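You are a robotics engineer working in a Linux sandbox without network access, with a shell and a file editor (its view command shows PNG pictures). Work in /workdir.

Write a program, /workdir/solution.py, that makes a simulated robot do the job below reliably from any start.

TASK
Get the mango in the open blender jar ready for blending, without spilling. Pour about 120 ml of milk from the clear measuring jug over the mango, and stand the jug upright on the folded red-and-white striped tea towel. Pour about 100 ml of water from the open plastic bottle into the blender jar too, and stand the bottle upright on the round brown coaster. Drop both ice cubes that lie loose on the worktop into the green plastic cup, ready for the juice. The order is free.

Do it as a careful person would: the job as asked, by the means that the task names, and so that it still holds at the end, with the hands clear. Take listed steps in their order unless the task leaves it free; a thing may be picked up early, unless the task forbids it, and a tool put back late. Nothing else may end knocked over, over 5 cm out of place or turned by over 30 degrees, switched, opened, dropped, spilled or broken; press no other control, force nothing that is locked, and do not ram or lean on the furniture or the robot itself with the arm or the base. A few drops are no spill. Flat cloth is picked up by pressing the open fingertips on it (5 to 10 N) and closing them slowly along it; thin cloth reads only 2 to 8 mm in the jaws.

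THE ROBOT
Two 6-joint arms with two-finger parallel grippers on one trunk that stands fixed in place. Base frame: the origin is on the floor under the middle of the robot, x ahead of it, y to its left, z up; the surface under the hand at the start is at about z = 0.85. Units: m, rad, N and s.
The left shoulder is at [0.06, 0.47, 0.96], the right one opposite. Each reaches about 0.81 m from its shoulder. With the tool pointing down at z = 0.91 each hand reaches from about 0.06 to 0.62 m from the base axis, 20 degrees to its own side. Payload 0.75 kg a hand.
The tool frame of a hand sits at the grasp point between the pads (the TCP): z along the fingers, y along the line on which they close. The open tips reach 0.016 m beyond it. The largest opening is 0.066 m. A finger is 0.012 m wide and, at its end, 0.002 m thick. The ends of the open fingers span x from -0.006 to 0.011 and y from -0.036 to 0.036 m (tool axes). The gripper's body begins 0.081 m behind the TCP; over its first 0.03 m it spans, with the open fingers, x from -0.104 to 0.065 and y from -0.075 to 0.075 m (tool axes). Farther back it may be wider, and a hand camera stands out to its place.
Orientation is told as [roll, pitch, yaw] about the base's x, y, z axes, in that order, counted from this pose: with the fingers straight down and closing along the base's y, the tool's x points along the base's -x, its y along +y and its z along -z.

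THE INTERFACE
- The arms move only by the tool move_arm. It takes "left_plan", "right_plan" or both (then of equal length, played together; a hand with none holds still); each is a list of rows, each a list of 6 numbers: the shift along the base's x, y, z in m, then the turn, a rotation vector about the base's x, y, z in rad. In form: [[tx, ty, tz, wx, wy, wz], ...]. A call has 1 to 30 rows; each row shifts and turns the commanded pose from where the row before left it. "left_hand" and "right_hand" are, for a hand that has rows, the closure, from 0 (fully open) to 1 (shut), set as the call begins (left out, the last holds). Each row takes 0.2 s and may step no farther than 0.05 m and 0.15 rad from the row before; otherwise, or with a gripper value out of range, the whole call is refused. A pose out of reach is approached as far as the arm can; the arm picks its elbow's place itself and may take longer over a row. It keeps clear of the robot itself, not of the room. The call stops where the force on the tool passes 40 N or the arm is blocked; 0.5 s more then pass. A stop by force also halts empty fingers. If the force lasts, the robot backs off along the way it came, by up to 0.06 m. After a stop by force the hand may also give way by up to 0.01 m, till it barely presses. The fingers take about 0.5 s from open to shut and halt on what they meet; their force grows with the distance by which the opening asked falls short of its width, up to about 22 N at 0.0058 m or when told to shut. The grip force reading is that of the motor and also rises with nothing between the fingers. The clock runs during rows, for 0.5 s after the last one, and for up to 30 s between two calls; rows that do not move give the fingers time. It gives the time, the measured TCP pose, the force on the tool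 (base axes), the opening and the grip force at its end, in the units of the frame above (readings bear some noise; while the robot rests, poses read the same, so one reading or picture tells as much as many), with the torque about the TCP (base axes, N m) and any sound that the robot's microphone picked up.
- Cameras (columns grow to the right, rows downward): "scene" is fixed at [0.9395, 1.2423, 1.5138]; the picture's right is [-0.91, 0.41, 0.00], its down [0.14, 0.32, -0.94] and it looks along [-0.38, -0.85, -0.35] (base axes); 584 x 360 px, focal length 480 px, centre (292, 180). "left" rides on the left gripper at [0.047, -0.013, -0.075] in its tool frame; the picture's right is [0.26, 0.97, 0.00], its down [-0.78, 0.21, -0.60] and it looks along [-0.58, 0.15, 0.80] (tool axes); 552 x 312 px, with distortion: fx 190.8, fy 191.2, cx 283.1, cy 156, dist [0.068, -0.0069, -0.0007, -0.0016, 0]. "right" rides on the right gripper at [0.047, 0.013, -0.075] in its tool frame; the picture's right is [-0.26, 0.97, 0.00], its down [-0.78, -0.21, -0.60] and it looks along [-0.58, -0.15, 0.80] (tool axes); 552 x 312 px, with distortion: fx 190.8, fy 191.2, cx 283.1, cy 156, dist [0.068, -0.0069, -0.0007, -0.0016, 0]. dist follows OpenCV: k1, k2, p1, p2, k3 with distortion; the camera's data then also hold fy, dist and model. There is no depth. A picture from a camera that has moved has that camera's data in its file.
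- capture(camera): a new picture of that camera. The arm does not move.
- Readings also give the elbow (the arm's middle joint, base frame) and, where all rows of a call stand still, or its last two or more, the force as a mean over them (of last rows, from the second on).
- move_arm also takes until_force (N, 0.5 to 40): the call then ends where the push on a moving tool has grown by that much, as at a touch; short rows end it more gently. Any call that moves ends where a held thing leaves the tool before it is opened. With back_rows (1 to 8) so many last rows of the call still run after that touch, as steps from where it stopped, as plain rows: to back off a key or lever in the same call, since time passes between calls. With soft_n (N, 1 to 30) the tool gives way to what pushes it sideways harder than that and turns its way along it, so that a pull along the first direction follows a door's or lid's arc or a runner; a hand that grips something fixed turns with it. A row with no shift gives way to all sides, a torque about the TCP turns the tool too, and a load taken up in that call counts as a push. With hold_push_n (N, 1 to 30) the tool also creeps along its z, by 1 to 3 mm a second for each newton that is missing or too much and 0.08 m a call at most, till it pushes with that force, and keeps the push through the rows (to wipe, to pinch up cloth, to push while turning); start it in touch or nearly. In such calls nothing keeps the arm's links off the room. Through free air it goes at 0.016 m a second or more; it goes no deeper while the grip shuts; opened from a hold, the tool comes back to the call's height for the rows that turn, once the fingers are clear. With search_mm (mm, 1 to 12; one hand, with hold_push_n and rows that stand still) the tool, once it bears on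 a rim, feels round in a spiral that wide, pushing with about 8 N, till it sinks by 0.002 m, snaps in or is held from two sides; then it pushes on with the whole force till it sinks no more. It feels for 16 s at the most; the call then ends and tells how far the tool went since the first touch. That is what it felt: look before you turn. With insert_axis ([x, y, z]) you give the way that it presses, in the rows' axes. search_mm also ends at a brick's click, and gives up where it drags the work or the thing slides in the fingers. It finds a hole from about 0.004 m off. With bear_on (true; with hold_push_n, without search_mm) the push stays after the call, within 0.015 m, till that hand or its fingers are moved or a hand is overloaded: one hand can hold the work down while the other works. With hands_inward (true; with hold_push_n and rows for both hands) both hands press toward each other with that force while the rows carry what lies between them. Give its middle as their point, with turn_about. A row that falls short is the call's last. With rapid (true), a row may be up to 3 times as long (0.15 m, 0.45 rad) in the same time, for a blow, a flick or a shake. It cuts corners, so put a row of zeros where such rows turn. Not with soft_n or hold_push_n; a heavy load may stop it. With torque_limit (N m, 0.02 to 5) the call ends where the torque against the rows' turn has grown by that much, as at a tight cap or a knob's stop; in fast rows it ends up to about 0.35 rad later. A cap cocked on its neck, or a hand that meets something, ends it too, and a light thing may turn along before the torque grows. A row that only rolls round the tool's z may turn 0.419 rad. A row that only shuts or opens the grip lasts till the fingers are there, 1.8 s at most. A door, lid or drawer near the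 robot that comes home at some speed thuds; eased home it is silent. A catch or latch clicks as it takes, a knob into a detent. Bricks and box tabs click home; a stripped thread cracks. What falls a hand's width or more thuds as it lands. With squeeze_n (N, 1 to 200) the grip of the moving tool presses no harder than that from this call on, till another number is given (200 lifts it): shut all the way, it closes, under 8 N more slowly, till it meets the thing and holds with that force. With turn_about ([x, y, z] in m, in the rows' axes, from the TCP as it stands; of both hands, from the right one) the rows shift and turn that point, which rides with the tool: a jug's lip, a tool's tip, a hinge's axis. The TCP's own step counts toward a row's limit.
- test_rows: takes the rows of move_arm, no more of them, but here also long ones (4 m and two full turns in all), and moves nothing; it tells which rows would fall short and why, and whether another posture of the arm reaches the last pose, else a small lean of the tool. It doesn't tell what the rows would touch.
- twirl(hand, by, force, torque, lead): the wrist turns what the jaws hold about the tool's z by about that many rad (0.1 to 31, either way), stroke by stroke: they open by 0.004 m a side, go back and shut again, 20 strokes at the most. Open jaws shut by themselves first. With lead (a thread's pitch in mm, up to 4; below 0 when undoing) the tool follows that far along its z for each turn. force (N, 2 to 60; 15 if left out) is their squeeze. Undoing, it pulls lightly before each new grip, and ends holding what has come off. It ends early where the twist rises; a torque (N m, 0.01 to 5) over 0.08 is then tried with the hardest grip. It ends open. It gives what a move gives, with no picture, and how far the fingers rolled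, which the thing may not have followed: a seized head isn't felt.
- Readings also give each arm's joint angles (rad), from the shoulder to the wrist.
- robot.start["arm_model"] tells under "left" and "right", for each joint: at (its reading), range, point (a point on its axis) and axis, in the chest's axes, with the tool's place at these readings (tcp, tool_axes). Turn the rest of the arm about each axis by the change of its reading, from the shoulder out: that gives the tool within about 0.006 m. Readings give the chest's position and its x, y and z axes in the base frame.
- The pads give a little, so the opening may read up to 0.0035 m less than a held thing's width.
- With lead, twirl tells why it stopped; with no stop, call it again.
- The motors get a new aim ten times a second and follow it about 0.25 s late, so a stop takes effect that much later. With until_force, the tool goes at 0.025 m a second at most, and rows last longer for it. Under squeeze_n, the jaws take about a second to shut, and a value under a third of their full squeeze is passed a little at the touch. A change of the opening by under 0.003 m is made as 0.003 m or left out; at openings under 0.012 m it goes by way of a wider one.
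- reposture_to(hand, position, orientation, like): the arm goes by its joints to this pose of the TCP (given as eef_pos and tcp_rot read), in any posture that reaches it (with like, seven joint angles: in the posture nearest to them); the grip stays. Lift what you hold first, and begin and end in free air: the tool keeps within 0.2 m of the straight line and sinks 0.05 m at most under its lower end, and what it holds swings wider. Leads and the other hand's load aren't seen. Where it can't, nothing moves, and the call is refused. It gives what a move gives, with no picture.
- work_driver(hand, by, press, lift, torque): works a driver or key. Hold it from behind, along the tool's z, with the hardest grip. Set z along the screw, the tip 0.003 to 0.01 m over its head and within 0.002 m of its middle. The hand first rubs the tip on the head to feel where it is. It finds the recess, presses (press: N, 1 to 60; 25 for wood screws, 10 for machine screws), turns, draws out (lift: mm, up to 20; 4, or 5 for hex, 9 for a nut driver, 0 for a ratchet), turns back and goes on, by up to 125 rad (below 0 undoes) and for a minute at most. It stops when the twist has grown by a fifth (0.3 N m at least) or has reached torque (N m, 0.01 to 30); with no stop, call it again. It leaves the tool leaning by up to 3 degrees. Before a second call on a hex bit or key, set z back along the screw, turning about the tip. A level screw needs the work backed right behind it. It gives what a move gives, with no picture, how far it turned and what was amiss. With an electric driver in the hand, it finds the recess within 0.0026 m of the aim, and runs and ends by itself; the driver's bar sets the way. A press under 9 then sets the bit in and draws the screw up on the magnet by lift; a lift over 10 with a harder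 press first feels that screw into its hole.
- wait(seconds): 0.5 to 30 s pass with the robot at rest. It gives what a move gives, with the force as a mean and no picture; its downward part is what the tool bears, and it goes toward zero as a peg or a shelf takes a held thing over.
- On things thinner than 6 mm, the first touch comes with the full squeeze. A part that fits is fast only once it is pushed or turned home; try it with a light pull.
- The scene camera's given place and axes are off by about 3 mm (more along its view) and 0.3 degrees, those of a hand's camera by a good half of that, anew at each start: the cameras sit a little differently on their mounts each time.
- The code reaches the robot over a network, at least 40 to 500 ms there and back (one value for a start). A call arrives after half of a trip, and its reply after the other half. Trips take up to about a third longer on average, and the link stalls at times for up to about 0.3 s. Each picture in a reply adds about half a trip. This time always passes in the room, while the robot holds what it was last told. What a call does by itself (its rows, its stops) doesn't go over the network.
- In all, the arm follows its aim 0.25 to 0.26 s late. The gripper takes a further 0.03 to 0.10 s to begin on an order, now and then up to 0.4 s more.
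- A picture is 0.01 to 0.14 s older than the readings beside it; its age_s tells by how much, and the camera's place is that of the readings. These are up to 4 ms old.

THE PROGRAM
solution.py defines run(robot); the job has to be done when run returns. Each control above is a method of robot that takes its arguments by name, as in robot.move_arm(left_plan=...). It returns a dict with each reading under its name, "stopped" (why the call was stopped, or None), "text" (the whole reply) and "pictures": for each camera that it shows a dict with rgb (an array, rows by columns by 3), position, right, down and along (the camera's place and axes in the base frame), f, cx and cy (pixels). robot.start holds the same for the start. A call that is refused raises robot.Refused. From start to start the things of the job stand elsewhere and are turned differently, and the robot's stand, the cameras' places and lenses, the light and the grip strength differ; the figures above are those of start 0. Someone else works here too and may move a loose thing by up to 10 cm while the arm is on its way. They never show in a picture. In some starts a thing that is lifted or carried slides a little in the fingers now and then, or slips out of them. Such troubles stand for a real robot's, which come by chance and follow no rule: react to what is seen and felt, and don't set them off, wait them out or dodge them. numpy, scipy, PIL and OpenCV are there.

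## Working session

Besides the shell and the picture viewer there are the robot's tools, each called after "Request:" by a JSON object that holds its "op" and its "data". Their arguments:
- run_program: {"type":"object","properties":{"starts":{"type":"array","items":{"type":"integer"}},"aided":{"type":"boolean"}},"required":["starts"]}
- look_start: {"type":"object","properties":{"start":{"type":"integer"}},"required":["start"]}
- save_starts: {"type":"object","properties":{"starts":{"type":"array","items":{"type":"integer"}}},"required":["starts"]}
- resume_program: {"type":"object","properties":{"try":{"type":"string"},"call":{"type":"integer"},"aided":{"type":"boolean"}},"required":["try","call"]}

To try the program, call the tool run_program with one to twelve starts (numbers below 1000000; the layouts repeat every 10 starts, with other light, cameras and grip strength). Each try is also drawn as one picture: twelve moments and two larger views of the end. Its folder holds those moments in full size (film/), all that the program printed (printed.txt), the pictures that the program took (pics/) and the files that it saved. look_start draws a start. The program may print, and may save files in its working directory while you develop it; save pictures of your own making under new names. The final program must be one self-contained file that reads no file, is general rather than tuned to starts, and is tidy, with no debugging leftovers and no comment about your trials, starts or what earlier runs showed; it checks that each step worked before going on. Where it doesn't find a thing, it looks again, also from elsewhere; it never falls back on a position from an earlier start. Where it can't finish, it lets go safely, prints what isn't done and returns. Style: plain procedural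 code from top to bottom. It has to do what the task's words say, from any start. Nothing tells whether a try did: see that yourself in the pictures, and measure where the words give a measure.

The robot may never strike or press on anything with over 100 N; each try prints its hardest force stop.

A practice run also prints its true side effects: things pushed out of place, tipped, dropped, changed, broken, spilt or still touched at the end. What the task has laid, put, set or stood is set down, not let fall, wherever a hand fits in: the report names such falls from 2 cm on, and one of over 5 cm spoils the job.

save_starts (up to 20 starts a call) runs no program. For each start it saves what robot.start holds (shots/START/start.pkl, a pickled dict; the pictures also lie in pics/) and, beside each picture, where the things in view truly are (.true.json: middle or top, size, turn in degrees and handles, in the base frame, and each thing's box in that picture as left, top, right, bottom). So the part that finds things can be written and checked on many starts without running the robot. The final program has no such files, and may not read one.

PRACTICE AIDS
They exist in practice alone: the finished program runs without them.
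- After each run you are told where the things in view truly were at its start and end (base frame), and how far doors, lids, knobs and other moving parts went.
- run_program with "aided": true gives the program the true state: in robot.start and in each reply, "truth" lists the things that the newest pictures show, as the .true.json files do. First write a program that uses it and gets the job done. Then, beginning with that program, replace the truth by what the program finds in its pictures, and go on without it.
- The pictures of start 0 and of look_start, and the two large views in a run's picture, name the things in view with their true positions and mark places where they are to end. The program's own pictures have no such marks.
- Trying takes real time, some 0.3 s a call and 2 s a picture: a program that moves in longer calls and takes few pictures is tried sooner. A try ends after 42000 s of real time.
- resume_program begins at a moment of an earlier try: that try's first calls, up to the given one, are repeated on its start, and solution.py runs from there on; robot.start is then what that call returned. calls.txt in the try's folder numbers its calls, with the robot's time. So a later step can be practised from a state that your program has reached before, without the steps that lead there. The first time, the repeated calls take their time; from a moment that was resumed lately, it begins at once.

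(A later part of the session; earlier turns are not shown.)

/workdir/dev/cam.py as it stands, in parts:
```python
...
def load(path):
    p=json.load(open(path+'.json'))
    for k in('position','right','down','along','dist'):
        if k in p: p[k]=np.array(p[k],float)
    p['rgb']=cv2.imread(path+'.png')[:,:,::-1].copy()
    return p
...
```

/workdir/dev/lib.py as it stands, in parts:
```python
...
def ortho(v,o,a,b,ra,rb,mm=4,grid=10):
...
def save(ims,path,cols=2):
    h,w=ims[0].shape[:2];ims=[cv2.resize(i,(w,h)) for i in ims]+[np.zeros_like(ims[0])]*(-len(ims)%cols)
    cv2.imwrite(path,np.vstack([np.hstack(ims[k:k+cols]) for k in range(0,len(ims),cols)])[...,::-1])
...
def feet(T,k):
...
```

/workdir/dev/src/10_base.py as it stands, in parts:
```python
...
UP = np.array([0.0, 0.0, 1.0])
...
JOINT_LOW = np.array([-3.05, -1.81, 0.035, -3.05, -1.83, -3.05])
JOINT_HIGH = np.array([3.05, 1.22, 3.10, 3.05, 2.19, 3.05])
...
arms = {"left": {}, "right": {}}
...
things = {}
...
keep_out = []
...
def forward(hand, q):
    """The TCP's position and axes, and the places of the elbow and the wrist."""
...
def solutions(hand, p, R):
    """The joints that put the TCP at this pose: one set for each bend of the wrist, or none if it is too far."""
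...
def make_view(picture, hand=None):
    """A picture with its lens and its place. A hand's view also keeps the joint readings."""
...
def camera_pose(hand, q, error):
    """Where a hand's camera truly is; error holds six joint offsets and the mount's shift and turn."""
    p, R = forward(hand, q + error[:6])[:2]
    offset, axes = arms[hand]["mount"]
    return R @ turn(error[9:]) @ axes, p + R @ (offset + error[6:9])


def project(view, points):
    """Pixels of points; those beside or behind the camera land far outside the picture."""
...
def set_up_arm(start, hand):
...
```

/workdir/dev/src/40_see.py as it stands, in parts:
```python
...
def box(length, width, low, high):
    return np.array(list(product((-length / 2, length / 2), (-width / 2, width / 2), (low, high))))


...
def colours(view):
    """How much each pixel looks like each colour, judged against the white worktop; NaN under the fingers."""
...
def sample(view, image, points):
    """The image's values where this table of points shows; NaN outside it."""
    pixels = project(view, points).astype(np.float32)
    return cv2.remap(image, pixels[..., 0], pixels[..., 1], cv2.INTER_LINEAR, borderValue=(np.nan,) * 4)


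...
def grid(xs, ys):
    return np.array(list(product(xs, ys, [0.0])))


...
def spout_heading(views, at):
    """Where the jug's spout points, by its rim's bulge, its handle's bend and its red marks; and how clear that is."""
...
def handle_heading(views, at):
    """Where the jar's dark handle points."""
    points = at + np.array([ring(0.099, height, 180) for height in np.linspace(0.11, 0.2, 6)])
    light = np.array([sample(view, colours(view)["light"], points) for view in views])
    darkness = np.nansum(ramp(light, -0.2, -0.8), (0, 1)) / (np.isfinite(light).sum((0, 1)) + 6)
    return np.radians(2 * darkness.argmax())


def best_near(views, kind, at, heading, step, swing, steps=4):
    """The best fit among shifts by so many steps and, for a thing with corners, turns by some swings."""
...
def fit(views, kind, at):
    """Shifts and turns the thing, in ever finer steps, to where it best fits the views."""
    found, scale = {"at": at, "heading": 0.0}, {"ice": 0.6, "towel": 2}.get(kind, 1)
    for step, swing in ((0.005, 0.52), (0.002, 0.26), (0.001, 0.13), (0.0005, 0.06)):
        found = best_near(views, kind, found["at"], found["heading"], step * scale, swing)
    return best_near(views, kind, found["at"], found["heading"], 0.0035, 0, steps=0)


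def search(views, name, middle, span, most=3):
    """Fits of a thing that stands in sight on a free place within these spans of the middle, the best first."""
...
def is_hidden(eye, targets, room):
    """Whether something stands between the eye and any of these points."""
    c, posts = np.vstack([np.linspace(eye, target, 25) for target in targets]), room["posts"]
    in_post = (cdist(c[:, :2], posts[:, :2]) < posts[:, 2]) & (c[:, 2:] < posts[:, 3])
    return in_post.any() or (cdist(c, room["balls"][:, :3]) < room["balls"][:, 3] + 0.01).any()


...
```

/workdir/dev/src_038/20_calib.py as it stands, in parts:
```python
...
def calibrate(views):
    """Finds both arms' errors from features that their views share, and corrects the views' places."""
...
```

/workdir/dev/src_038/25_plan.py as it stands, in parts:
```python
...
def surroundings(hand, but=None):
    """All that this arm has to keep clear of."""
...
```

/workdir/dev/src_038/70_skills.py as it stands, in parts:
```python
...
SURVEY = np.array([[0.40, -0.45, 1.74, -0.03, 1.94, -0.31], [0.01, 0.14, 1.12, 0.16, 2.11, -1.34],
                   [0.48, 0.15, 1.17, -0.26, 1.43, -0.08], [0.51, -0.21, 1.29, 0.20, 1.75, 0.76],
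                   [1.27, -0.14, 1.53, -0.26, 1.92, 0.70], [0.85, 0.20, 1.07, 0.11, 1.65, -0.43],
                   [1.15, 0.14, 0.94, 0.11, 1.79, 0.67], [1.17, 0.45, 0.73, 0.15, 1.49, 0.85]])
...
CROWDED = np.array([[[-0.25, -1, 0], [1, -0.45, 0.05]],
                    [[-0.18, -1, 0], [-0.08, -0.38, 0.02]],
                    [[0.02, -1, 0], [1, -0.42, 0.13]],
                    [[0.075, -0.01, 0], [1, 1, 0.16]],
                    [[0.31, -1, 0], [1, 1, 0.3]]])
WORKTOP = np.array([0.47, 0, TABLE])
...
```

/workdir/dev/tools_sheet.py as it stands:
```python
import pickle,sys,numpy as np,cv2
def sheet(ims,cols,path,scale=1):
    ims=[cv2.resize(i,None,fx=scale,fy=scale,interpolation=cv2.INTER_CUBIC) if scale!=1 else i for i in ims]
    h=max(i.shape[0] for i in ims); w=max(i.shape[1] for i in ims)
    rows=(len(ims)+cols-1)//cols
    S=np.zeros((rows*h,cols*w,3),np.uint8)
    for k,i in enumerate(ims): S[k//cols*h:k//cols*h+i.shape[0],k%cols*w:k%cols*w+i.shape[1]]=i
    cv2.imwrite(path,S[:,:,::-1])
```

```bash
cd /workdir && cat dev/t_ice2.py dev/icedata.py; cat dev/src/30_motion.py; ls runs/*/log.pkl | wc -l; ls -d runs/*/pics | wc -l; nproc; df -h /workdir /tmp | tail -2
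```

```text
exec(open('/workdir/dev/lib.py').read())
import re,copy
from multiprocessing import Pool
L=pickle.load(open('/workdir/dev/layouts.pkl','rb'))[1]
SRC=open('/workdir/dev/src/40_see.py').read()
VAR=[-0.42,-0.39]
def job(path):
    D,V=load_run(path);out=[];T=[t[0] for t in feet(L[int(path.split('start')[1])%10],'ice')]
    txt=open(path+'/log.txt').read().splitlines();todo=[]
    for l in txt:
        m=re.match(r'\s*(\d+)\s+\S+ (in place\?|recognise) (ice cube \d) (True|False|\d)',l)
        if m and int(m[1]) in V: todo.append((int(m[1]),m[3]))
    for n,name in todo:
        r=V[n];things.clear();things.update(copy.deepcopy(r['things']))
        if name not in things: continue
        last=[x for x in D['rec'] if x['n']<=n and 'left_joint angles' in x['reply']][-1]
        for h in arms: arms[h]['load']=None;arms[h]['q']=read_joints(last['reply'],h)
        at=min(T,key=lambda t:np.linalg.norm(t-things[name]['at']));row=[]
        for th in VAR:
            exec(SRC.replace('light > -0.55','light > %f'%th),globals());v=dict(r['view']);v.pop('colours',None)
            at0=things[name]['at'] if np.linalg.norm(things[name]['at']-at)<.02 else at
            F=[fit([v],'ice',at0)]+search([v],name,at0,(.14,.14))
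            row+=[max([f['score'] for f in F if np.linalg.norm(f['at']-at)<.02],default=0),max([f['score'] for f in F if min(np.linalg.norm(f['at']-t) for t in T)>.02],default=0)]
        out.append((path[-11:],n,*row))
    return out
if __name__=='__main__':
    P=[q[:-8] for g in ('020*','021*','031*','032*','034*') for q in sorted(glob.glob('/workdir/runs/'+g+'/log.pkl'))]
    with Pool(2) as p: R=sum(p.map(job,P,1),[])
    A=np.array([r[2:] for r in R]);print(len(R))
    for k,th in enumerate(VAR):
        t,f=A[:,2*k],A[:,2*k+1];print(th,'true low',np.sort(t)[:8].round(2),'false high',np.sort(f)[::-1][:8].round(2),'beaten',(f>np.maximum(1.3*t,.4)).sum(),'unconv',(t<.4).sum(),'false>.4',(f>.4).sum())
    for r in R:
        if min(r[2::2])<.5 or max(r[3::2])>.5: print(r[:2],np.round(r[2:],2))
"""builds dev/ice.pkl: per run arms, views (with call no, survey flag), true cubes standing on the table at that time"""
exec(open('/workdir/dev/lib.py').read())
import copy,os
out={}
for path in sorted(glob.glob('/workdir/runs/0*_start*/log.pkl')):
    run=path.split('/')[-2]
    if int(run[:3])<18: continue
    D,V=load_run(os.path.dirname(path))
    # initial cube places
    cubes0=[]
    for r in D['rec'][:40]:
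        for at,a in feet(r['reply'].get('truth'),'ice'):
            if all(np.linalg.norm(at-c[0])>.005 for c in cubes0): cubes0.append((at,a))
    views=[]
    for n,r in V.items():
        v=dict(r['view']);v.pop('colours',None)
        v['R'],v['t']=camera_pose(v['hand'],v['q'],arms[v['hand']]['error'])
        views.append(dict(view=v,n=n,things=r['things'],seen=[c for c in feet(r['reply'].get('truth'),'ice') if abs(c[0][2]-TABLE)<.0015],load=r['load']))
    out[run]=dict(arms=copy.deepcopy(dict(arms)),keep=list(keep_out),views=views,cubes=cubes0)
    print(run,len(views),[c[0].round(3) for c in cubes0])
pickle.dump(out,open('/workdir/dev/ice.pkl','wb'))
# ---------------------------------------------------------------- moving

def note(reply):
    """Takes over the readings of a reply, and checks that the hands still hold what they should."""
    for hand, arm in arms.items():
        arm.update(q=read_joints(reply, hand), width=reply[hand + "_grip_width"], time=reply["time_s"])
    for hand, arm in arms.items():
        load = arm["load"]
        if load and arm["width"] < HOLDS[kind_of(load["name"])][2]:
            p, R = tool_pose(hand)
            things[load["name"]]["at"] = np.r_[(p + R @ load["foot"])[:2], TABLE]
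            arm["load"] = None
            raise Trouble(f"the {load['name']} slipped from the fingers")
    return reply


def look(robot, hand):
    return make_view(robot.capture(camera=hand)["pictures"][hand], hand)


def set_posture(robot, hand, read):
    """Turns all joints evenly to these readings; gives why the arm was stopped, if it was."""
    p, R = forward(hand, read)[:2]
    with suppress(robot.Refused):
        return note(robot.reposture_to(hand=hand, position=p.tolist(), orientation=to_rpy(R).tolist(),
                                       like=np.insert(read, 2, 0).tolist()))["stopped"]


def hop(robot, hand, q, splits=3):
    """Goes to this true posture, in halves where the robot refuses it or falls short; backs out where it is stopped."""
    before, read = arms[hand]["q"], q - arms[hand]["error"][:6] - LIFTING_LAG * (q < true_joints(hand))
    if set_posture(robot, hand, read):
        set_posture(robot, hand, before)
        raise Trouble(f"the {hand} arm met something")
    far, spin = apart(forward(hand, read), forward(hand, arms[hand]["q"]))
    if far > 0.05 or spin > 0.13:
        if splits == 0:
            raise Trouble(f"the {hand} arm was held up")
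        hop(robot, hand, (true_joints(hand) + q) / 2, splits - 1)
        hop(robot, hand, q, splits - 1)


def travel(robot, hand, options, purpose):
    """Goes to the first pose of the first option to which there is a safe way; gives that option with the way back."""
    for option in options[:6]:
        start, route = true_joints(hand), find_route(hand, option["path"][0])
        if route:
            for q in route:
                hop(robot, hand, q)
            return dict(option, back=route[-2::-1] + [start])
    raise Trouble(f"the {hand} arm finds no safe way to {purpose}")


def follow(robot, hand, poses, rest=1):
    """Leads the true TCP through these poses, one to a row; tells whether it got there without being stopped."""
    path = joint_path(hand, line(tool_pose(hand), poses[0], 0.048, 0.14) + poses[1:], true_joints(hand))
    if path is None:
        raise Trouble(f"the {hand} arm can't reach that far")
    read = [forward(hand, q)[:2] for q in [arms[hand]["q"]] + [q - arms[hand]["error"][:6] for q in path]]
    rows = [np.r_[b[0] - a[0], turn_vector(b[1] @ a[1].T)].tolist() for a, b in zip(read, read[1:])]
    rows += [[0.0] * 6] * rest
    for k in range(0, len(rows), 30):
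        if note(robot.move_arm(**{hand + "_plan": rows[k:k + 30]}))["stopped"]:
            return False
    return True


def move(robot, hand, pose, step=0.02):
    return follow(robot, hand, line(tool_pose(hand), pose, step, 0.07))


def settle(robot, hand, pose, tolerance=0.002):
    """Takes up what the joints' friction and sag have left between the tool and this pose."""
    for _ in range(3):
        far, spin = apart(tool_pose(hand), pose)
        if (far < tolerance and spin < 8 * tolerance) or not move(robot, hand, pose):
            break


def pass_through(robot, hand, poses):
    """Moves slowly to each pose in turn; tells whether it got to the last without being stopped."""
    for pose in poses:
        if not move(robot, hand, pose, 0.015):
            return False
        settle(robot, hand, pose)
    return True


def grip(robot, hand, width, rows=4, **options):
    closure = float(np.clip(1 - width / OPEN, 0, 1))
    return note(robot.move_arm(**{hand + "_plan": [[0.0] * 6] * rows, hand + "_hand": closure}, **options))


70
58
2
/dev/vda        252G  5.8G   76G   8% /
/dev/vda        252G  5.8G   76G   8% /
```

```bash
cd /workdir && mkdir -p dev/views && cat > dev/viewdata.py <<'E'
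"""rebuilds calibrated views of unaided runs from pics/ + shots/N/start.pkl -> dev/views/RUN.pkl (no pixels; paths only)"""
exec(open('/workdir/dev/lib.py').read())
import json,os,copy
from multiprocessing import Pool
L=pickle.load(open('/workdir/dev/layouts.pkl','rb'))[1]
def pic(f):
    d=json.load(open(f[:-4]+'.json'));d['rgb']=cv2.imread(f)[...,::-1].copy();return d
def job(path):
    s=int(path.split('start')[1]);S=pickle.load(open(f'/workdir/shots/{s}/start.pkl','rb'))
    for h in arms: arms[h].clear();set_up_arm(S,h)
    things.clear();keep_out[:]=[]
    F=[f for f in sorted(glob.glob(path+'/pics/*.png')) if 'scene' not in f]
    views=[];cnt={'left':0,'right':0}
    for f in F[:18]:
        h=f.split('_')[-1][:-4];n=int(os.path.basename(f)[:3])
        if n: arms[h]['q']=SURVEY[cnt[h]];cnt[h]+=1
        v=make_view(pic(f),h);v.update(n=n,file=f);views.append(v)
    calibrate(views)
    for h in arms: arms[h]['q']=arms[h]['home']
    for name in ("jar","cup","coaster","towel","bottle","jug"):
        things[name]=search(views,name,WORKTOP,(0.3,0.6),2)[0]
    things["jar"]["heading"]=handle_heading(views,things["jar"]["at"]);keep_out[:]=things["jar"]["at"]+CROWDED
    things["jug"]["heading"]=spout_heading(views,things["jug"]["at"])[0]
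    C=[fit(views,'ice',t[0]) for t in feet(L[s%10],'ice')]
    for f in F[18:]:
        h=f.split('_')[-1][:-4];n=int(os.path.basename(f)[:3]);p=pic(f);cand=[]
        v=make_view(p,h)
        for q in solutions(h,*forward(h,v['q'])[:2]):
            w=dict(v,q=q,n=n,file=f);w['R'],w['t']=camera_pose(h,q,arms[h]['error'])
            if cand: w['colours']=colours(cand[0][1])
            ok=((q>JOINT_LOW-.15)&(q<JOINT_HIGH+.15)).all()
            cand.append((sum(best_near([w],k,things[k]['at'],0,.002,0,1)['score'] for k in ('jar','cup','coaster'))+best_near([w],'bottle',things['coaster']['at']+.006*UP,0,.004,0,2)['score']+9*ok,w))
        views.append(max(cand,key=lambda c:c[0])[1])
    for v in views: v.pop('colours',None);v.pop('rgb')
    pickle.dump(dict(arms=copy.deepcopy(dict(arms)),things=copy.deepcopy(things),keep=list(keep_out),cubes=C,views=views),open('/workdir/dev/views/'+os.path.basename(path)+'.pkl','wb'))
    return os.path.basename(path),[(c['at'][:2].round(3),round(c['score'],2),(1000*(c['at']-t[0])[:2]).round()) for c,t in zip(C,feet(L[s%10],'ice'))],len(views)
if __name__=='__main__':
    with Pool(2) as p:
        for r in p.imap(job,[q for g in sys.argv[1:] for q in sorted(glob.glob('/workdir/runs/'+g))]): print(*r,flush=True)
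E
time python3 dev/viewdata.py '038*' '039*'
```

```text
038_start50 [(array([0.291, 0.26 ]), np.float64(0.89), array([6., 2.])), (array([0.249, 0.217]), np.float64(0.67), array([3., 1.]))] 82
038_start51 [(array([0.247, 0.136]), np.float64(0.43), array([4., 4.])), (array([0.353, 0.084]), np.float64(0.92), array([5., 3.]))] 81
038_start52 [(array([0.28 , 0.178]), np.float64(0.96), array([ 4., -2.])), (array([0.245, 0.088]), np.float64(0.48), array([ 4., -2.]))] 80
038_start53 [(array([0.425, 0.14 ]), np.float64(0.48), array([-8., -1.])), (array([0.281, 0.089]), np.float64(0.76), array([-5.,  0.]))] 81
038_start54 [(array([0.29 , 0.192]), np.float64(0.57), array([-3.,  1.])), (array([0.3  , 0.103]), np.float64(0.88), array([ 0., -1.]))] 82
038_start55 [(array([ 0.38 , -0.032]), np.float64(0.87), array([-2.,  3.])), (array([0.25 , 0.072]), np.float64(0.59), array([1., 2.]))] 83
038_start56 [(array([0.324, 0.21 ]), np.float64(0.8), array([ 5., -4.])), (array([0.409, 0.206]), np.float64(0.84), array([ 4., -7.]))] 81
038_start57 [(array([0.354, 0.086]), np.float64(0.94), array([-5.,  2.])), (array([ 0.311, -0.014]), np.float64(0.98), array([-4.,  1.]))] 79
038_start58 [(array([0.279, 0.075]), np.float64(1.02), array([-6., -2.])), (array([0.263, 0.127]), np.float64(0.91), array([-5., -2.]))] 84
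038_start59 [(array([0.36 , 0.246]), np.float64(0.77), array([12.,  0.])), (array([0.385, 0.194]), np.float64(1.0), array([ 6., -3.]))] 85
039_start60 [(array([0.289, 0.261]), np.float64(0.86), array([4., 3.])), (array([0.248, 0.218]), np.float64(0.73), array([2., 2.]))] 83
039_start61 [(array([0.247, 0.133]), np.float64(0.36), array([4., 1.])), (array([0.355, 0.082]), np.float64(0.91), array([7., 1.]))] 82
039_start62 [(array([0.28 , 0.176]), np.float64(0.94), array([ 5., -4.])), (array([0.245, 0.087]), np.float64(0.49), array([ 4., -3.]))] 87
039_start63 [(array([0.426, 0.139]), np.float64(0.62), array([-7., -2.])), (array([0.28 , 0.087]), np.float64(0.8), array([-6., -2.]))] 87
039_start64 [(array([0.292, 0.191]), np.float64(0.59), array([-2., -0.])), (array([0.3  , 0.102]), np.float64(0.84), array([ 0., -2.]))] 119
039_start65 [(array([ 0.38 , -0.033]), np.float64(0.8), array([-2.,  2.])), (array([0.249, 0.071]), np.float64(0.65), array([0., 1.]))] 84
039_start66 [(array([0.326, 0.212]), np.float64(0.81), array([ 6., -2.])), (array([0.409, 0.208]), np.float64(0.87), array([ 4., -5.]))] 81
039_start67 [(array([0.357, 0.085]), np.float64(0.93), array([-2.,  1.])), (array([ 0.312, -0.013]), np.float64(0.89), array([-3.,  2.]))] 84
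039_start68 [(array([0.278, 0.075]), np.float64(0.96), array([-7., -2.])), (array([0.262, 0.127]), np.float64(0.87), array([-6., -2.]))] 79
039_start69 [(array([0.359, 0.247]), np.float64(0.76), array([11.,  1.])), (array([0.388, 0.197]), np.float64(1.0), array([ 9., -0.]))] 82
real	3m57.859s
user	7m20.663s
sys	0m6.746s
```

```bash
cd /workdir && cat > dev/icecases.py <<'E'
exec(open('/workdir/dev/lib.py').read())
import os,copy
def load_views(run):
    D=pickle.load(open(f'/workdir/dev/views/{run}.pkl','rb'))
    for h in arms: arms[h].clear();arms[h].update(D['arms'][h])
    things.clear();things.update(copy.deepcopy(D['things']));keep_out[:]=D['keep']
    V=D['views']
    for v in V: v['rgb']=cv2.imread(v['file'])[...,::-1].copy();v['tcp']=forward(v['hand'],v['q']+arms[v['hand']]['error'][:6])[0]
    for c in D['cubes']:
        c['gone']=min(((np.linalg.norm(v['tcp']+0.075*forward(v['hand'],v['q']+arms[v['hand']]['error'][:6])[1][:,2]-c['at']),v['n']) for v,w in zip(V[40:],V[41:]) if w['n']-v['n']>=7))[1]
    first=min(c['gone'] for c in D['cubes']);k=[v['n'] for v in V].index(first)
    D['ice_views']=V[k-2:]
    return D
def after_pours():
    things['bottle']['at']=things['coaster']['at']+.006*UP;things['jug']['at']=things['towel']['at']+.015*UP
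def visible(v,c):
    P=c['at']+box(.03,.03,0,.025);u=project(v,P)
    if v['n']>c['gone'] or (u<3).any() or (u>[548,308]).any(): return False
    if np.isnan(sample(v,colours(v)['light'],P[None])).any(): return False
    room=surroundings(v['hand']);room['balls']=np.zeros((1,4))
    return not is_hidden(v['t'],[c['at']+.01*UP],room)
def crop(v,c,txt,img=None):
    u=project(v,c['at']+.011*UP);r=max(12,int(0.05*190/np.linalg.norm(v['t']-c['at'])))
    im=cv2.resize(cv2.getRectSubPix(v['rgb'] if img is None else img,(2*r,2*r),tuple(float(x) for x in u)),(160,160),interpolation=cv2.INTER_CUBIC)
    for k,t in enumerate(txt.split('\n')): cv2.putText(im,t,(2,11+140*k),0,.4,(255,0,0))
    return im
RUNS=[os.path.basename(f)[:-4] for f in sorted(glob.glob('/workdir/dev/views/*.pkl'))]
E
cat > /tmp/i1.py <<'E'
exec(open('/workdir/dev/icecases.py').read())
R=[]
for run in RUNS:
    D=load_views(run);after_pours()
    for v in D['ice_views']:
        for c in D['cubes']:
            d=np.linalg.norm(v['t']-c['at'])
            if d<.36 and visible(v,c):
                f=fit([v],'ice',c['at']);R.append((f['score'],crop(v,c,'%s/%d %s\n%.2f d%.2f e%.0f'%(run[-2:],v['n'],v['hand'][0],f['score'],d,1000*np.linalg.norm(f['at']-c['at'])))))
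R.sort(key=lambda r:r[0]);print(len(R),np.round([r[0] for r in R],2))
save([r[1] for r in R[:50]],'/tmp/i1.png',10)
E
python3 /tmp/i1.py
```

```text
132 [-0.08 -0.    0.    0.02  0.1   0.33  0.34  0.35  0.41  0.42  0.42  0.49  0.5   0.53  0.57  0.58  0.59  0.59  0.61  0.65  0.66  0.68  0.71  0.71  0.73  0.76  0.76  0.77  0.8   0.8   0.8   0.81  0.82
  0.84  0.85  0.86  0.86  0.87  0.88  0.88  0.9   0.9   0.9   0.91  0.91  0.91  0.91  0.92  0.92  0.92  0.92  0.92  0.95  0.95  0.95  0.95  0.96  0.96  0.96  0.97  0.97  0.98  0.98  0.98  0.98  0.99
  0.99  0.99  0.99  0.99  0.99  0.99  0.99  1.    1.    1.    1.    1.    1.    1.    1.    1.    1.    1.    1.    1.    1.    1.    1.    1.    1.    1.    1.    1.    1.    1.    1.    1.    1.
  1.    1.    1.    1.    1.    1.    1.    1.    1.    1.    1.    1.    1.    1.    1.    1.    1.    1.    1.    1.    1.    1.    1.    1.    1.    1.    1.    1.    1.    1.    1.    1.    1.02]
```

View /tmp/i1.png

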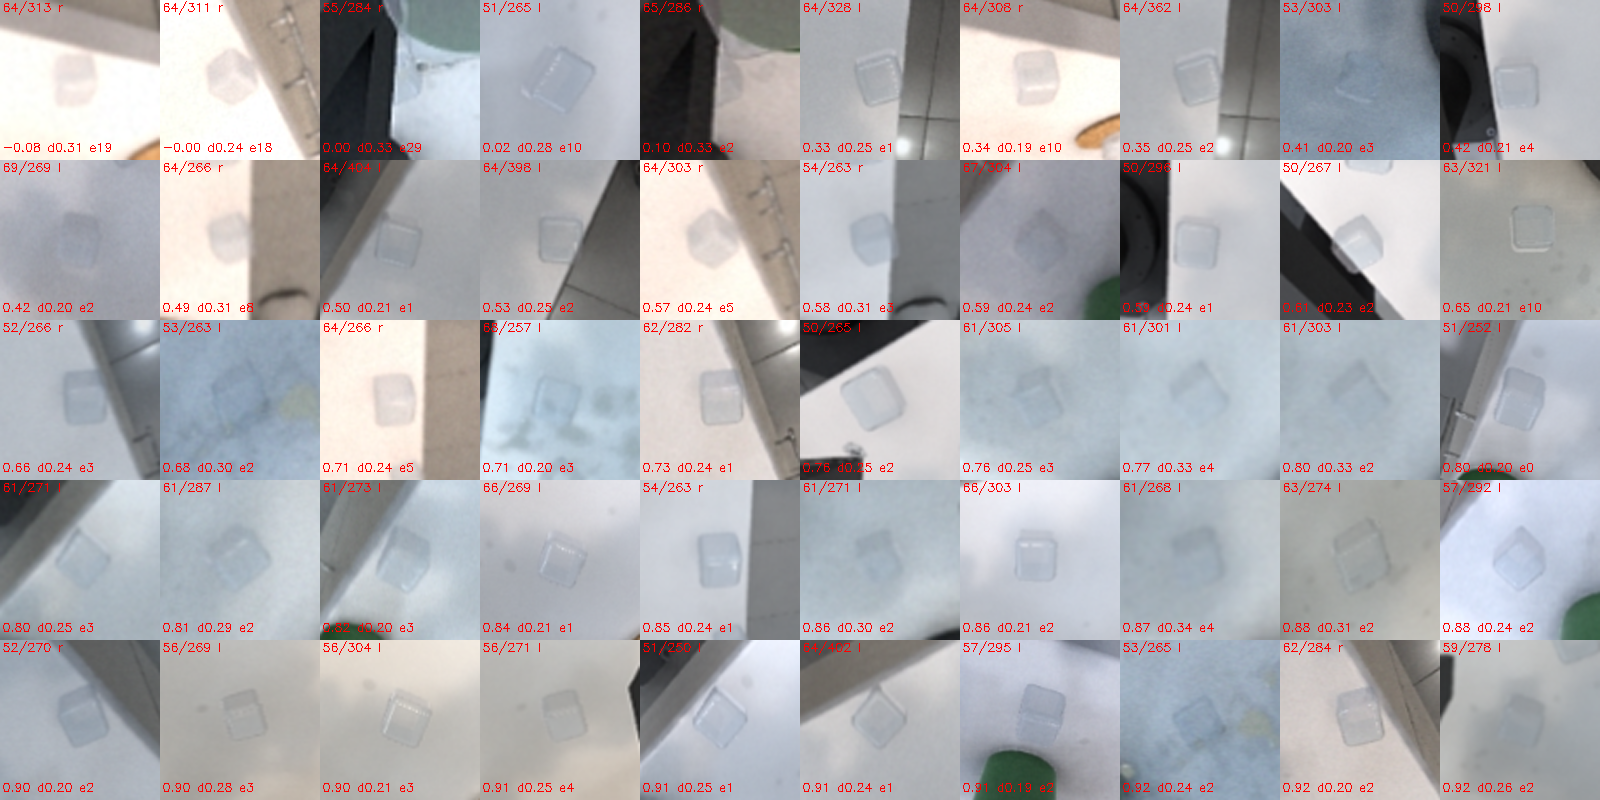

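```bash
cd /workdir; cat > /tmp/i2.py <<'E'
exec(open('/workdir/dev/icecases.py').read())
ims=[]
for run in RUNS:
    D=load_views(run);row=[]
    for h in arms:
        V=[v for v in D['views'] if v['hand']==h]
        cl=[(v['rgb'].max(2)>=254).mean() for v in V];W=[]
        for v in V:
            a=v['rgb'];lo,hi=np.percentile(a[...,2],[60,92]);W.append(np.median(a[(a[...,2]>=lo)&(a[...,2]<=hi)],0))
        row.append('%s white %s clip med %.2f max %.2f'%(h[0],np.median(W,0).astype(int),np.median(cl),max(cl)))
    print(run[-2:],*row)
    at=things['towel']['at']
    V=[v for v in D['views'] if v['hand']=='right' and 225<v['n']<=D['ice_views'][0]['n'] and (np.abs(project(v,at)-[283,70])<[90,60]).all()]
    if V:
        im=ortho(V[-1],at+.015*UP,[0,-1,0],[1,0,0],(-130,130),(-130,130),mm=1.2,grid=0);cv2.putText(im,run[-2:],(3,14),0,.5,(0,0,255));ims.append(im)
save(ims,'/tmp/i2.png',5)
E
python3 /tmp/i2.py
```

```text
50 l white [186 185 187] clip med 0.00 max 0.06 r white [179 185 191] clip med 0.00 max 0.05
51 l white [176 183 194] clip med 0.01 max 0.11 r white [184 195 209] clip med 0.00 max 0.08
52 l white [157 165 175] clip med 0.01 max 0.06 r white [157 166 177] clip med 0.00 max 0.00
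53 l white [155 173 191] clip med 0.00 max 0.05 r white [166 164 169] clip med 0.00 max 0.00
54 l white [155 169 183] clip med 0.01 max 0.07 r white [177 184 192] clip med 0.00 max 0.00
55 l white [194 200 217] clip med 0.04 max 0.13 r white [180 195 211] clip med 0.00 max 0.16
56 l white [180 176 170] clip med 0.00 max 0.04 r white [207 204 202] clip med 0.00 max 0.08
57 l white [166 170 183] clip med 0.00 max 0.06 r white [165 179 199] clip med 0.00 max 0.00
58 l white [171 176 184] clip med 0.00 max 0.09 r white [179 182 190] clip med 0.00 max 0.02
59 l white [163 167 168] clip med 0.00 max 0.06 r white [167 170 172] clip med 0.00 max 0.00
60 l white [174 177 194] clip med 0.00 max 0.08 r white [178 178 191] clip med 0.00 max 0.00
61 l white [174 183 191] clip med 0.00 max 0.08 r white [175 171 172] clip med 0.00 max 0.00
62 l white [168 163 162] clip med 0.00 max 0.03 r white [189 185 183] clip med 0.00 max 0.01
63 l white [186 187 184] clip med 0.00 max 0.02 r white [168 168 169] clip med 0.00 max 0.00
64 l white [174 174 174] clip med 0.00 max 0.05 r white [227 213 206] clip med 0.04 max 0.18
65 l white [182 170 168] clip med 0.00 max 0.01 r white [176 168 167] clip med 0.00 max 0.00
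66 l white [187 189 193] clip med 0.01 max 0.09 r white [204 204 210] clip med 0.00 max 0.06
67 l white [134 132 139] clip med 0.00 max 0.00 r white [179 181 187] clip med 0.00 max 0.00
68 l white [168 185 195] clip med 0.01 max 0.09 r white [184 188 194] clip med 0.00 max 0.03
69 l white [167 167 175] clip med 0.00 max 0.01 r white [190 194 208] clip med 0.00 max 0.10
```

View /tmp/i2.png

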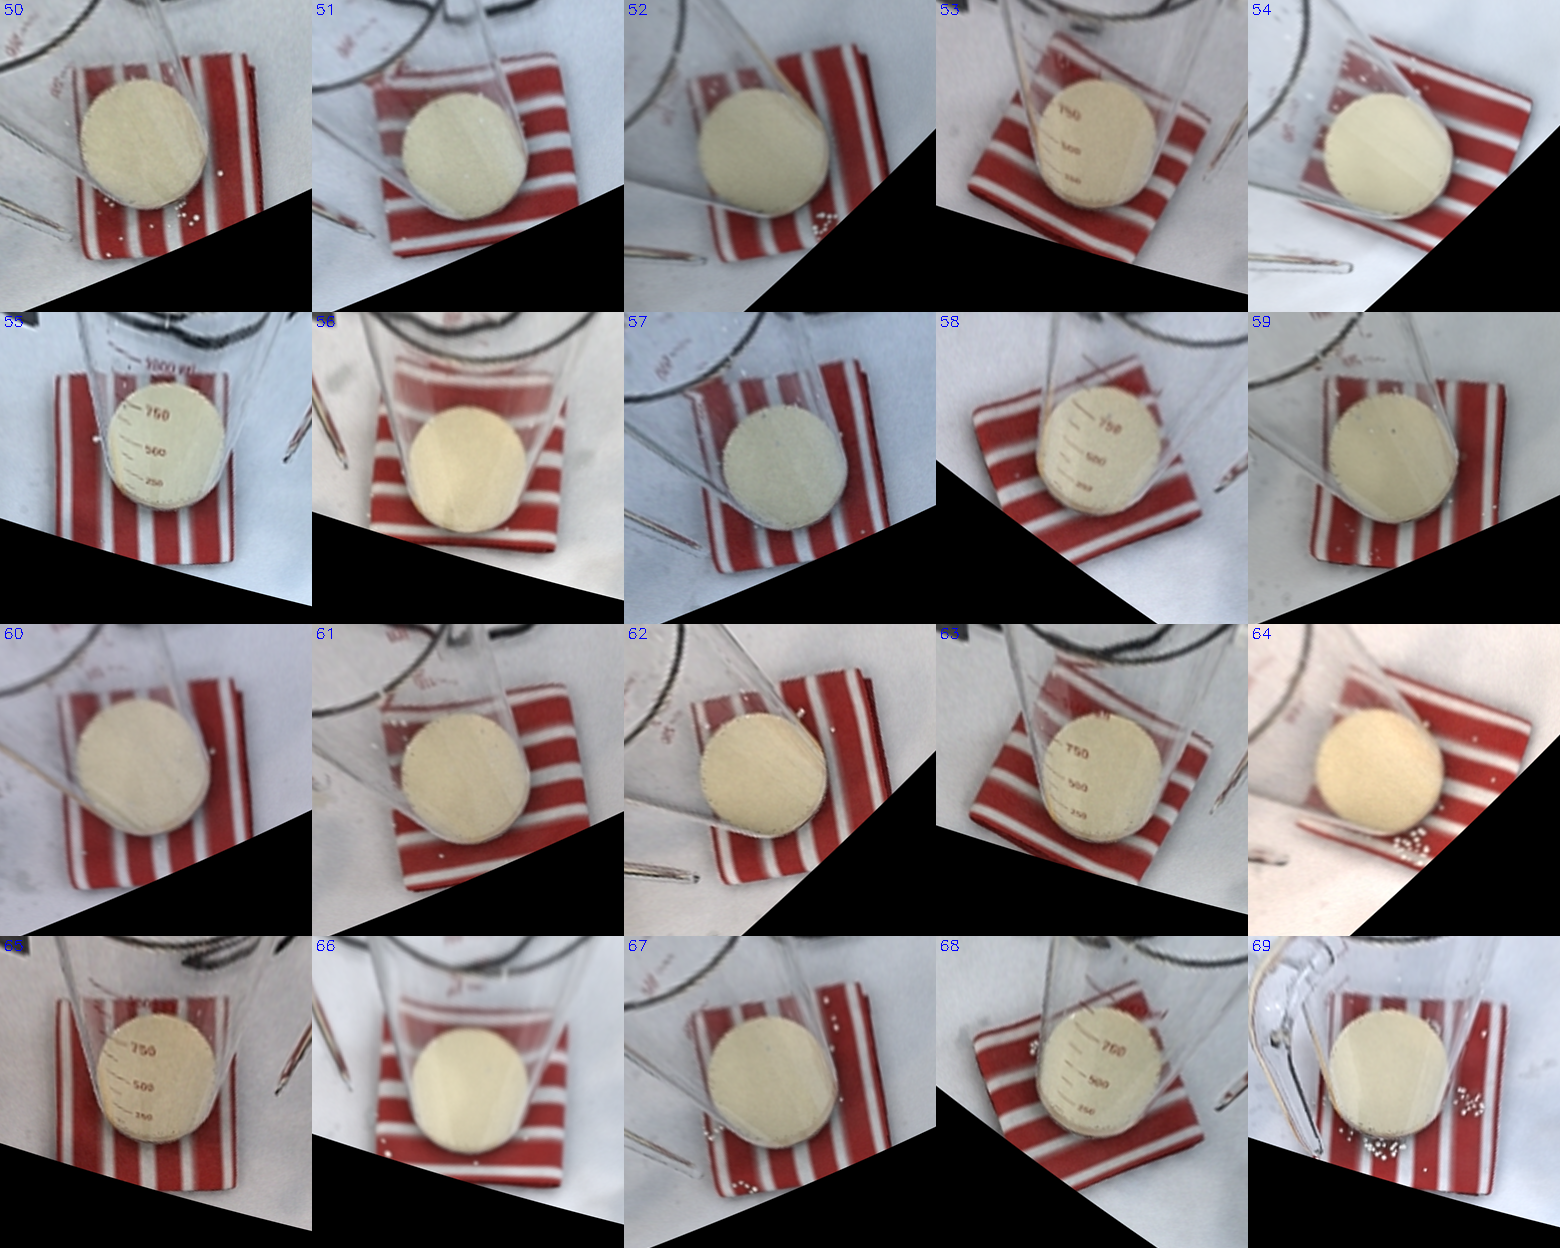

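```bash
cd /workdir && cat > /tmp/i3.py <<'E'
exec(open('/workdir/dev/icecases.py').read())
A=[];B=[];C=[]
for run in RUNS:
    if run[-2:] not in ('50','52','64','67','69'): continue
    D=load_views(run);at=things['towel']['at']
    def pick(V):
        P=at+grid(*[np.linspace(-.08,.08,5)]*2)+.015*UP;room=surroundings('right','towel');room['balls']=np.zeros((1,4))
        v=max(V,key=lambda v:np.mean(np.isfinite(sample(v,colours(v)['light'],P[None]))[0]&~np.array([is_hidden(v['t'],[p],room) for p in P]))**2/np.linalg.norm(v['t']-at))
        im=ortho(v,at+.015*UP,[0,-1,0],[1,0,0],(-130,130),(-130,130),mm=1.2,grid=0);cv2.putText(im,'%s call %d'%(run[-2:],v['n']),(3,14),0,.5,(0,0,255));return im
    A.append(pick(D['views'][:18]));B.append(pick([v for v in D['views'] if 110<v['n']<165]));C.append(pick([v for v in D['views'] if 230<v['n']]))
save(A+B+C,'/tmp/i3.png',5)
E
python3 /tmp/i3.py
```

```text
(no output)
```

View /tmp/i3.png

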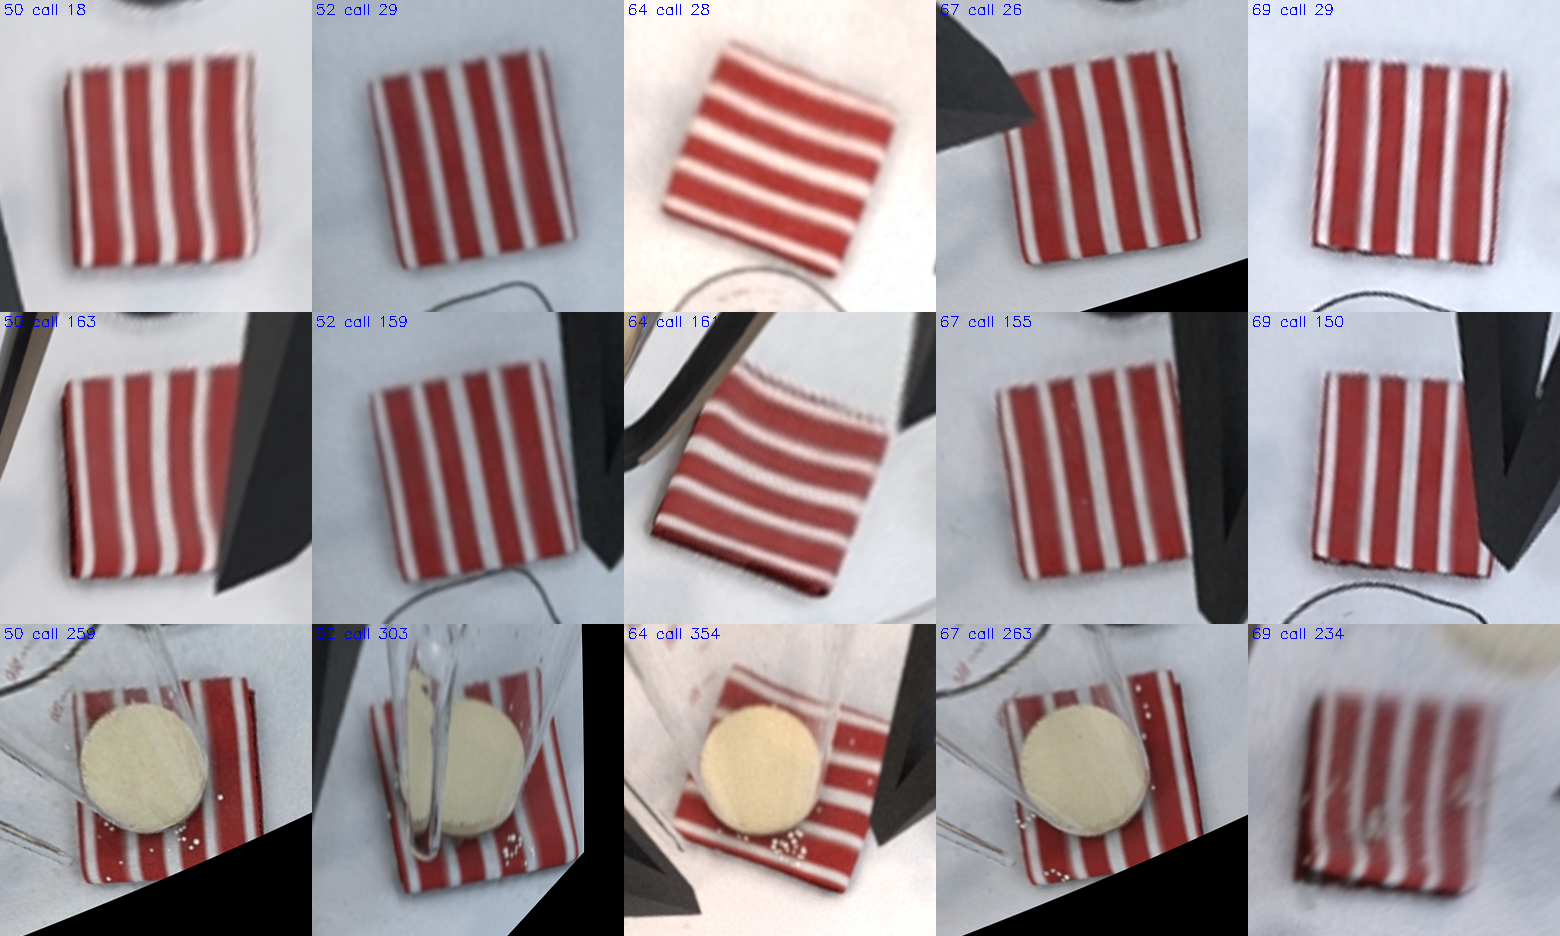

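```bash
cd /workdir; python3 - <<'E'
import glob,os
from PIL import Image, ImageDraw
W,H=552,312
P=[p for p in sorted(glob.glob('runs/039_start64/pics/*.png')) if 188<=int(os.path.basename(p)[:3])<=212]
print(len(P))
im=Image.new('RGB',(W*3,H*4))
for k,f in enumerate(P[:12]):
    p=Image.open(f).convert('RGB').rotate(180)
    d=ImageDraw.Draw(p); d.text((5,5),os.path.basename(f),fill=(255,0,0))
    im.paste(p,((k%3)*W,(k//3)*H))
im.save('/tmp/p64.png')
E
ls runs/039_start64/film runs/039_start69/film; sed -n '176,232p' runs/039_start64/calls.txt | awk '{printf "%s:%s:%s ",$1,$2,substr($4,1,3)}'
```

```text
12
runs/039_start64/film:
00_0s.png
01_23s.png
02_74s.png
03_96s.png
04_122s.png
05_152s.png
06_181s.png
07_231s.png
08_287s.png
09_356s.png
10_440s.png
11_516s.png

runs/039_start69/film:
00_0s.png
01_25s.png
02_69s.png
03_95s.png
04_116s.png
05_147s.png
06_173s.png
07_216s.png
08_256s.png
09_321s.png
10_378s.png
11_468s.png
176:246.0:mov 177:246.1:cap 178:247.7:mov 179:247.8:cap 180:249.4:mov 181:249.5:cap 182:252.8:mov 183:252.8:cap 184:258.5:mov 185:258.6:cap 186:260.0:rep 187:261.6:rep 188:263.5:rep 189:265.1:rep 190:266.3:rep 191:267.4:rep 192:268.9:rep 193:270.1:rep 194:271.5:rep 195:271.6:cap 196:273.0:mov 197:274.0:mov 198:275.0:mov 199:276.6:mov 200:277.6:mov 201:278.5:mov 202:279.5:mov 203:280.5:mov 204:281.5:mov 205:282.5:mov 206:283.5:mov 207:284.5:mov 208:285.5:mov 209:286.5:mov 210:287.5:mov 211:288.5:mov 212:289.7:mov 213:290.7:mov 214:291.7:mov 215:292.6:mov 216:293.6:mov 217:295.2:mov 218:298.0:mov 219:299.6:mov 220:301.1:rep 221:302.3:rep 222:303.6:rep 223:305.8:rep 224:307.8:rep 225:307.9:cap 226:310.1:rep 227:310.2:cap 228:314.2:rep 229:314.3:cap 230:315.9:rep 231:315.9:cap 232:318.2:rep 
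```

View /tmp/p64.png

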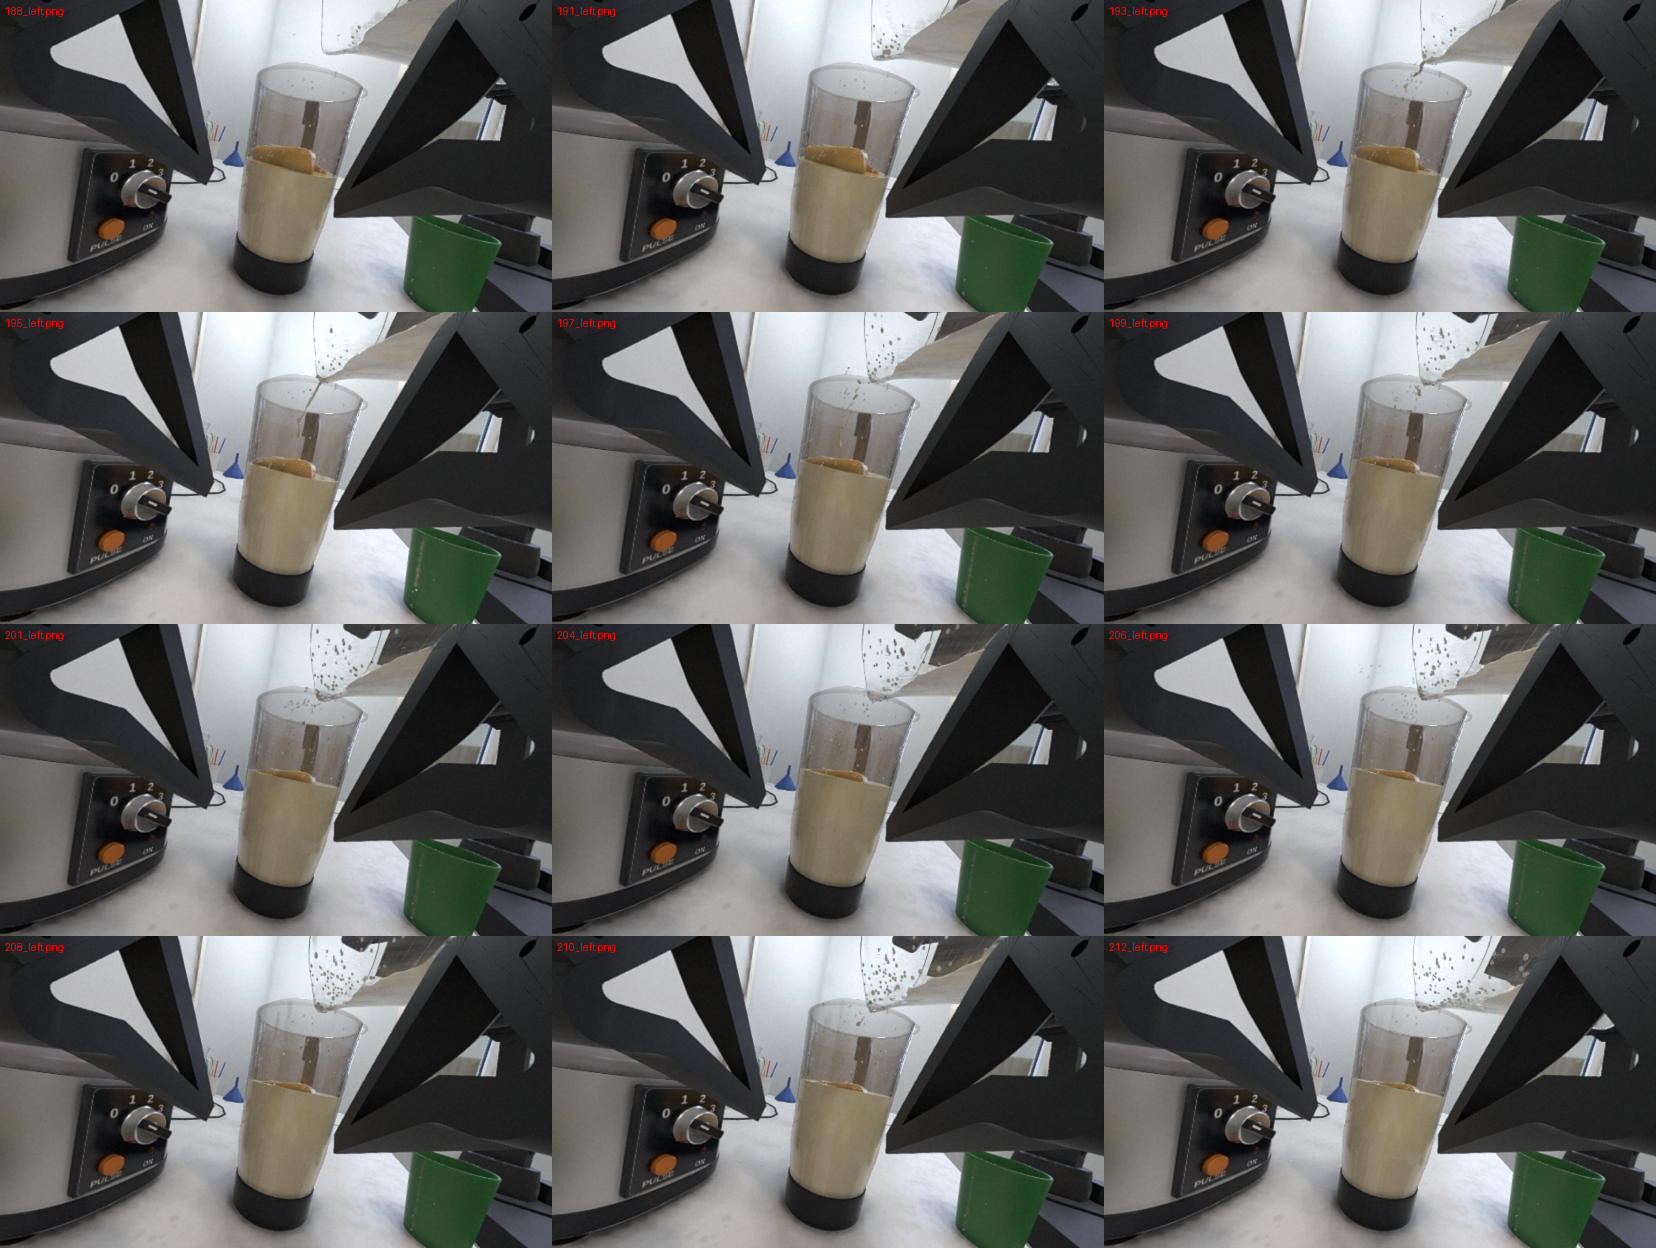

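```bash
cd /workdir && wc -l runs/039_start64/calls.txt; grep -c capture runs/039_start64/calls.txt; ls runs/039_start64/pics/*.png | wc -l; head -8 runs/039_start64/calls.txt; tail -3 runs/039_start64/calls.txt
```

```text
388 runs/039_start64/calls.txt
117
120
1 1.2 s reposture_to
2 1.3 s capture
3 2.9 s reposture_to
4 3.0 s capture
5 4.8 s reposture_to
6 4.8 s capture
7 6.3 s reposture_to
8 6.4 s capture
386 512.9 s capture
387 514.9 s reposture_to
388 516.1 s reposture_to
```

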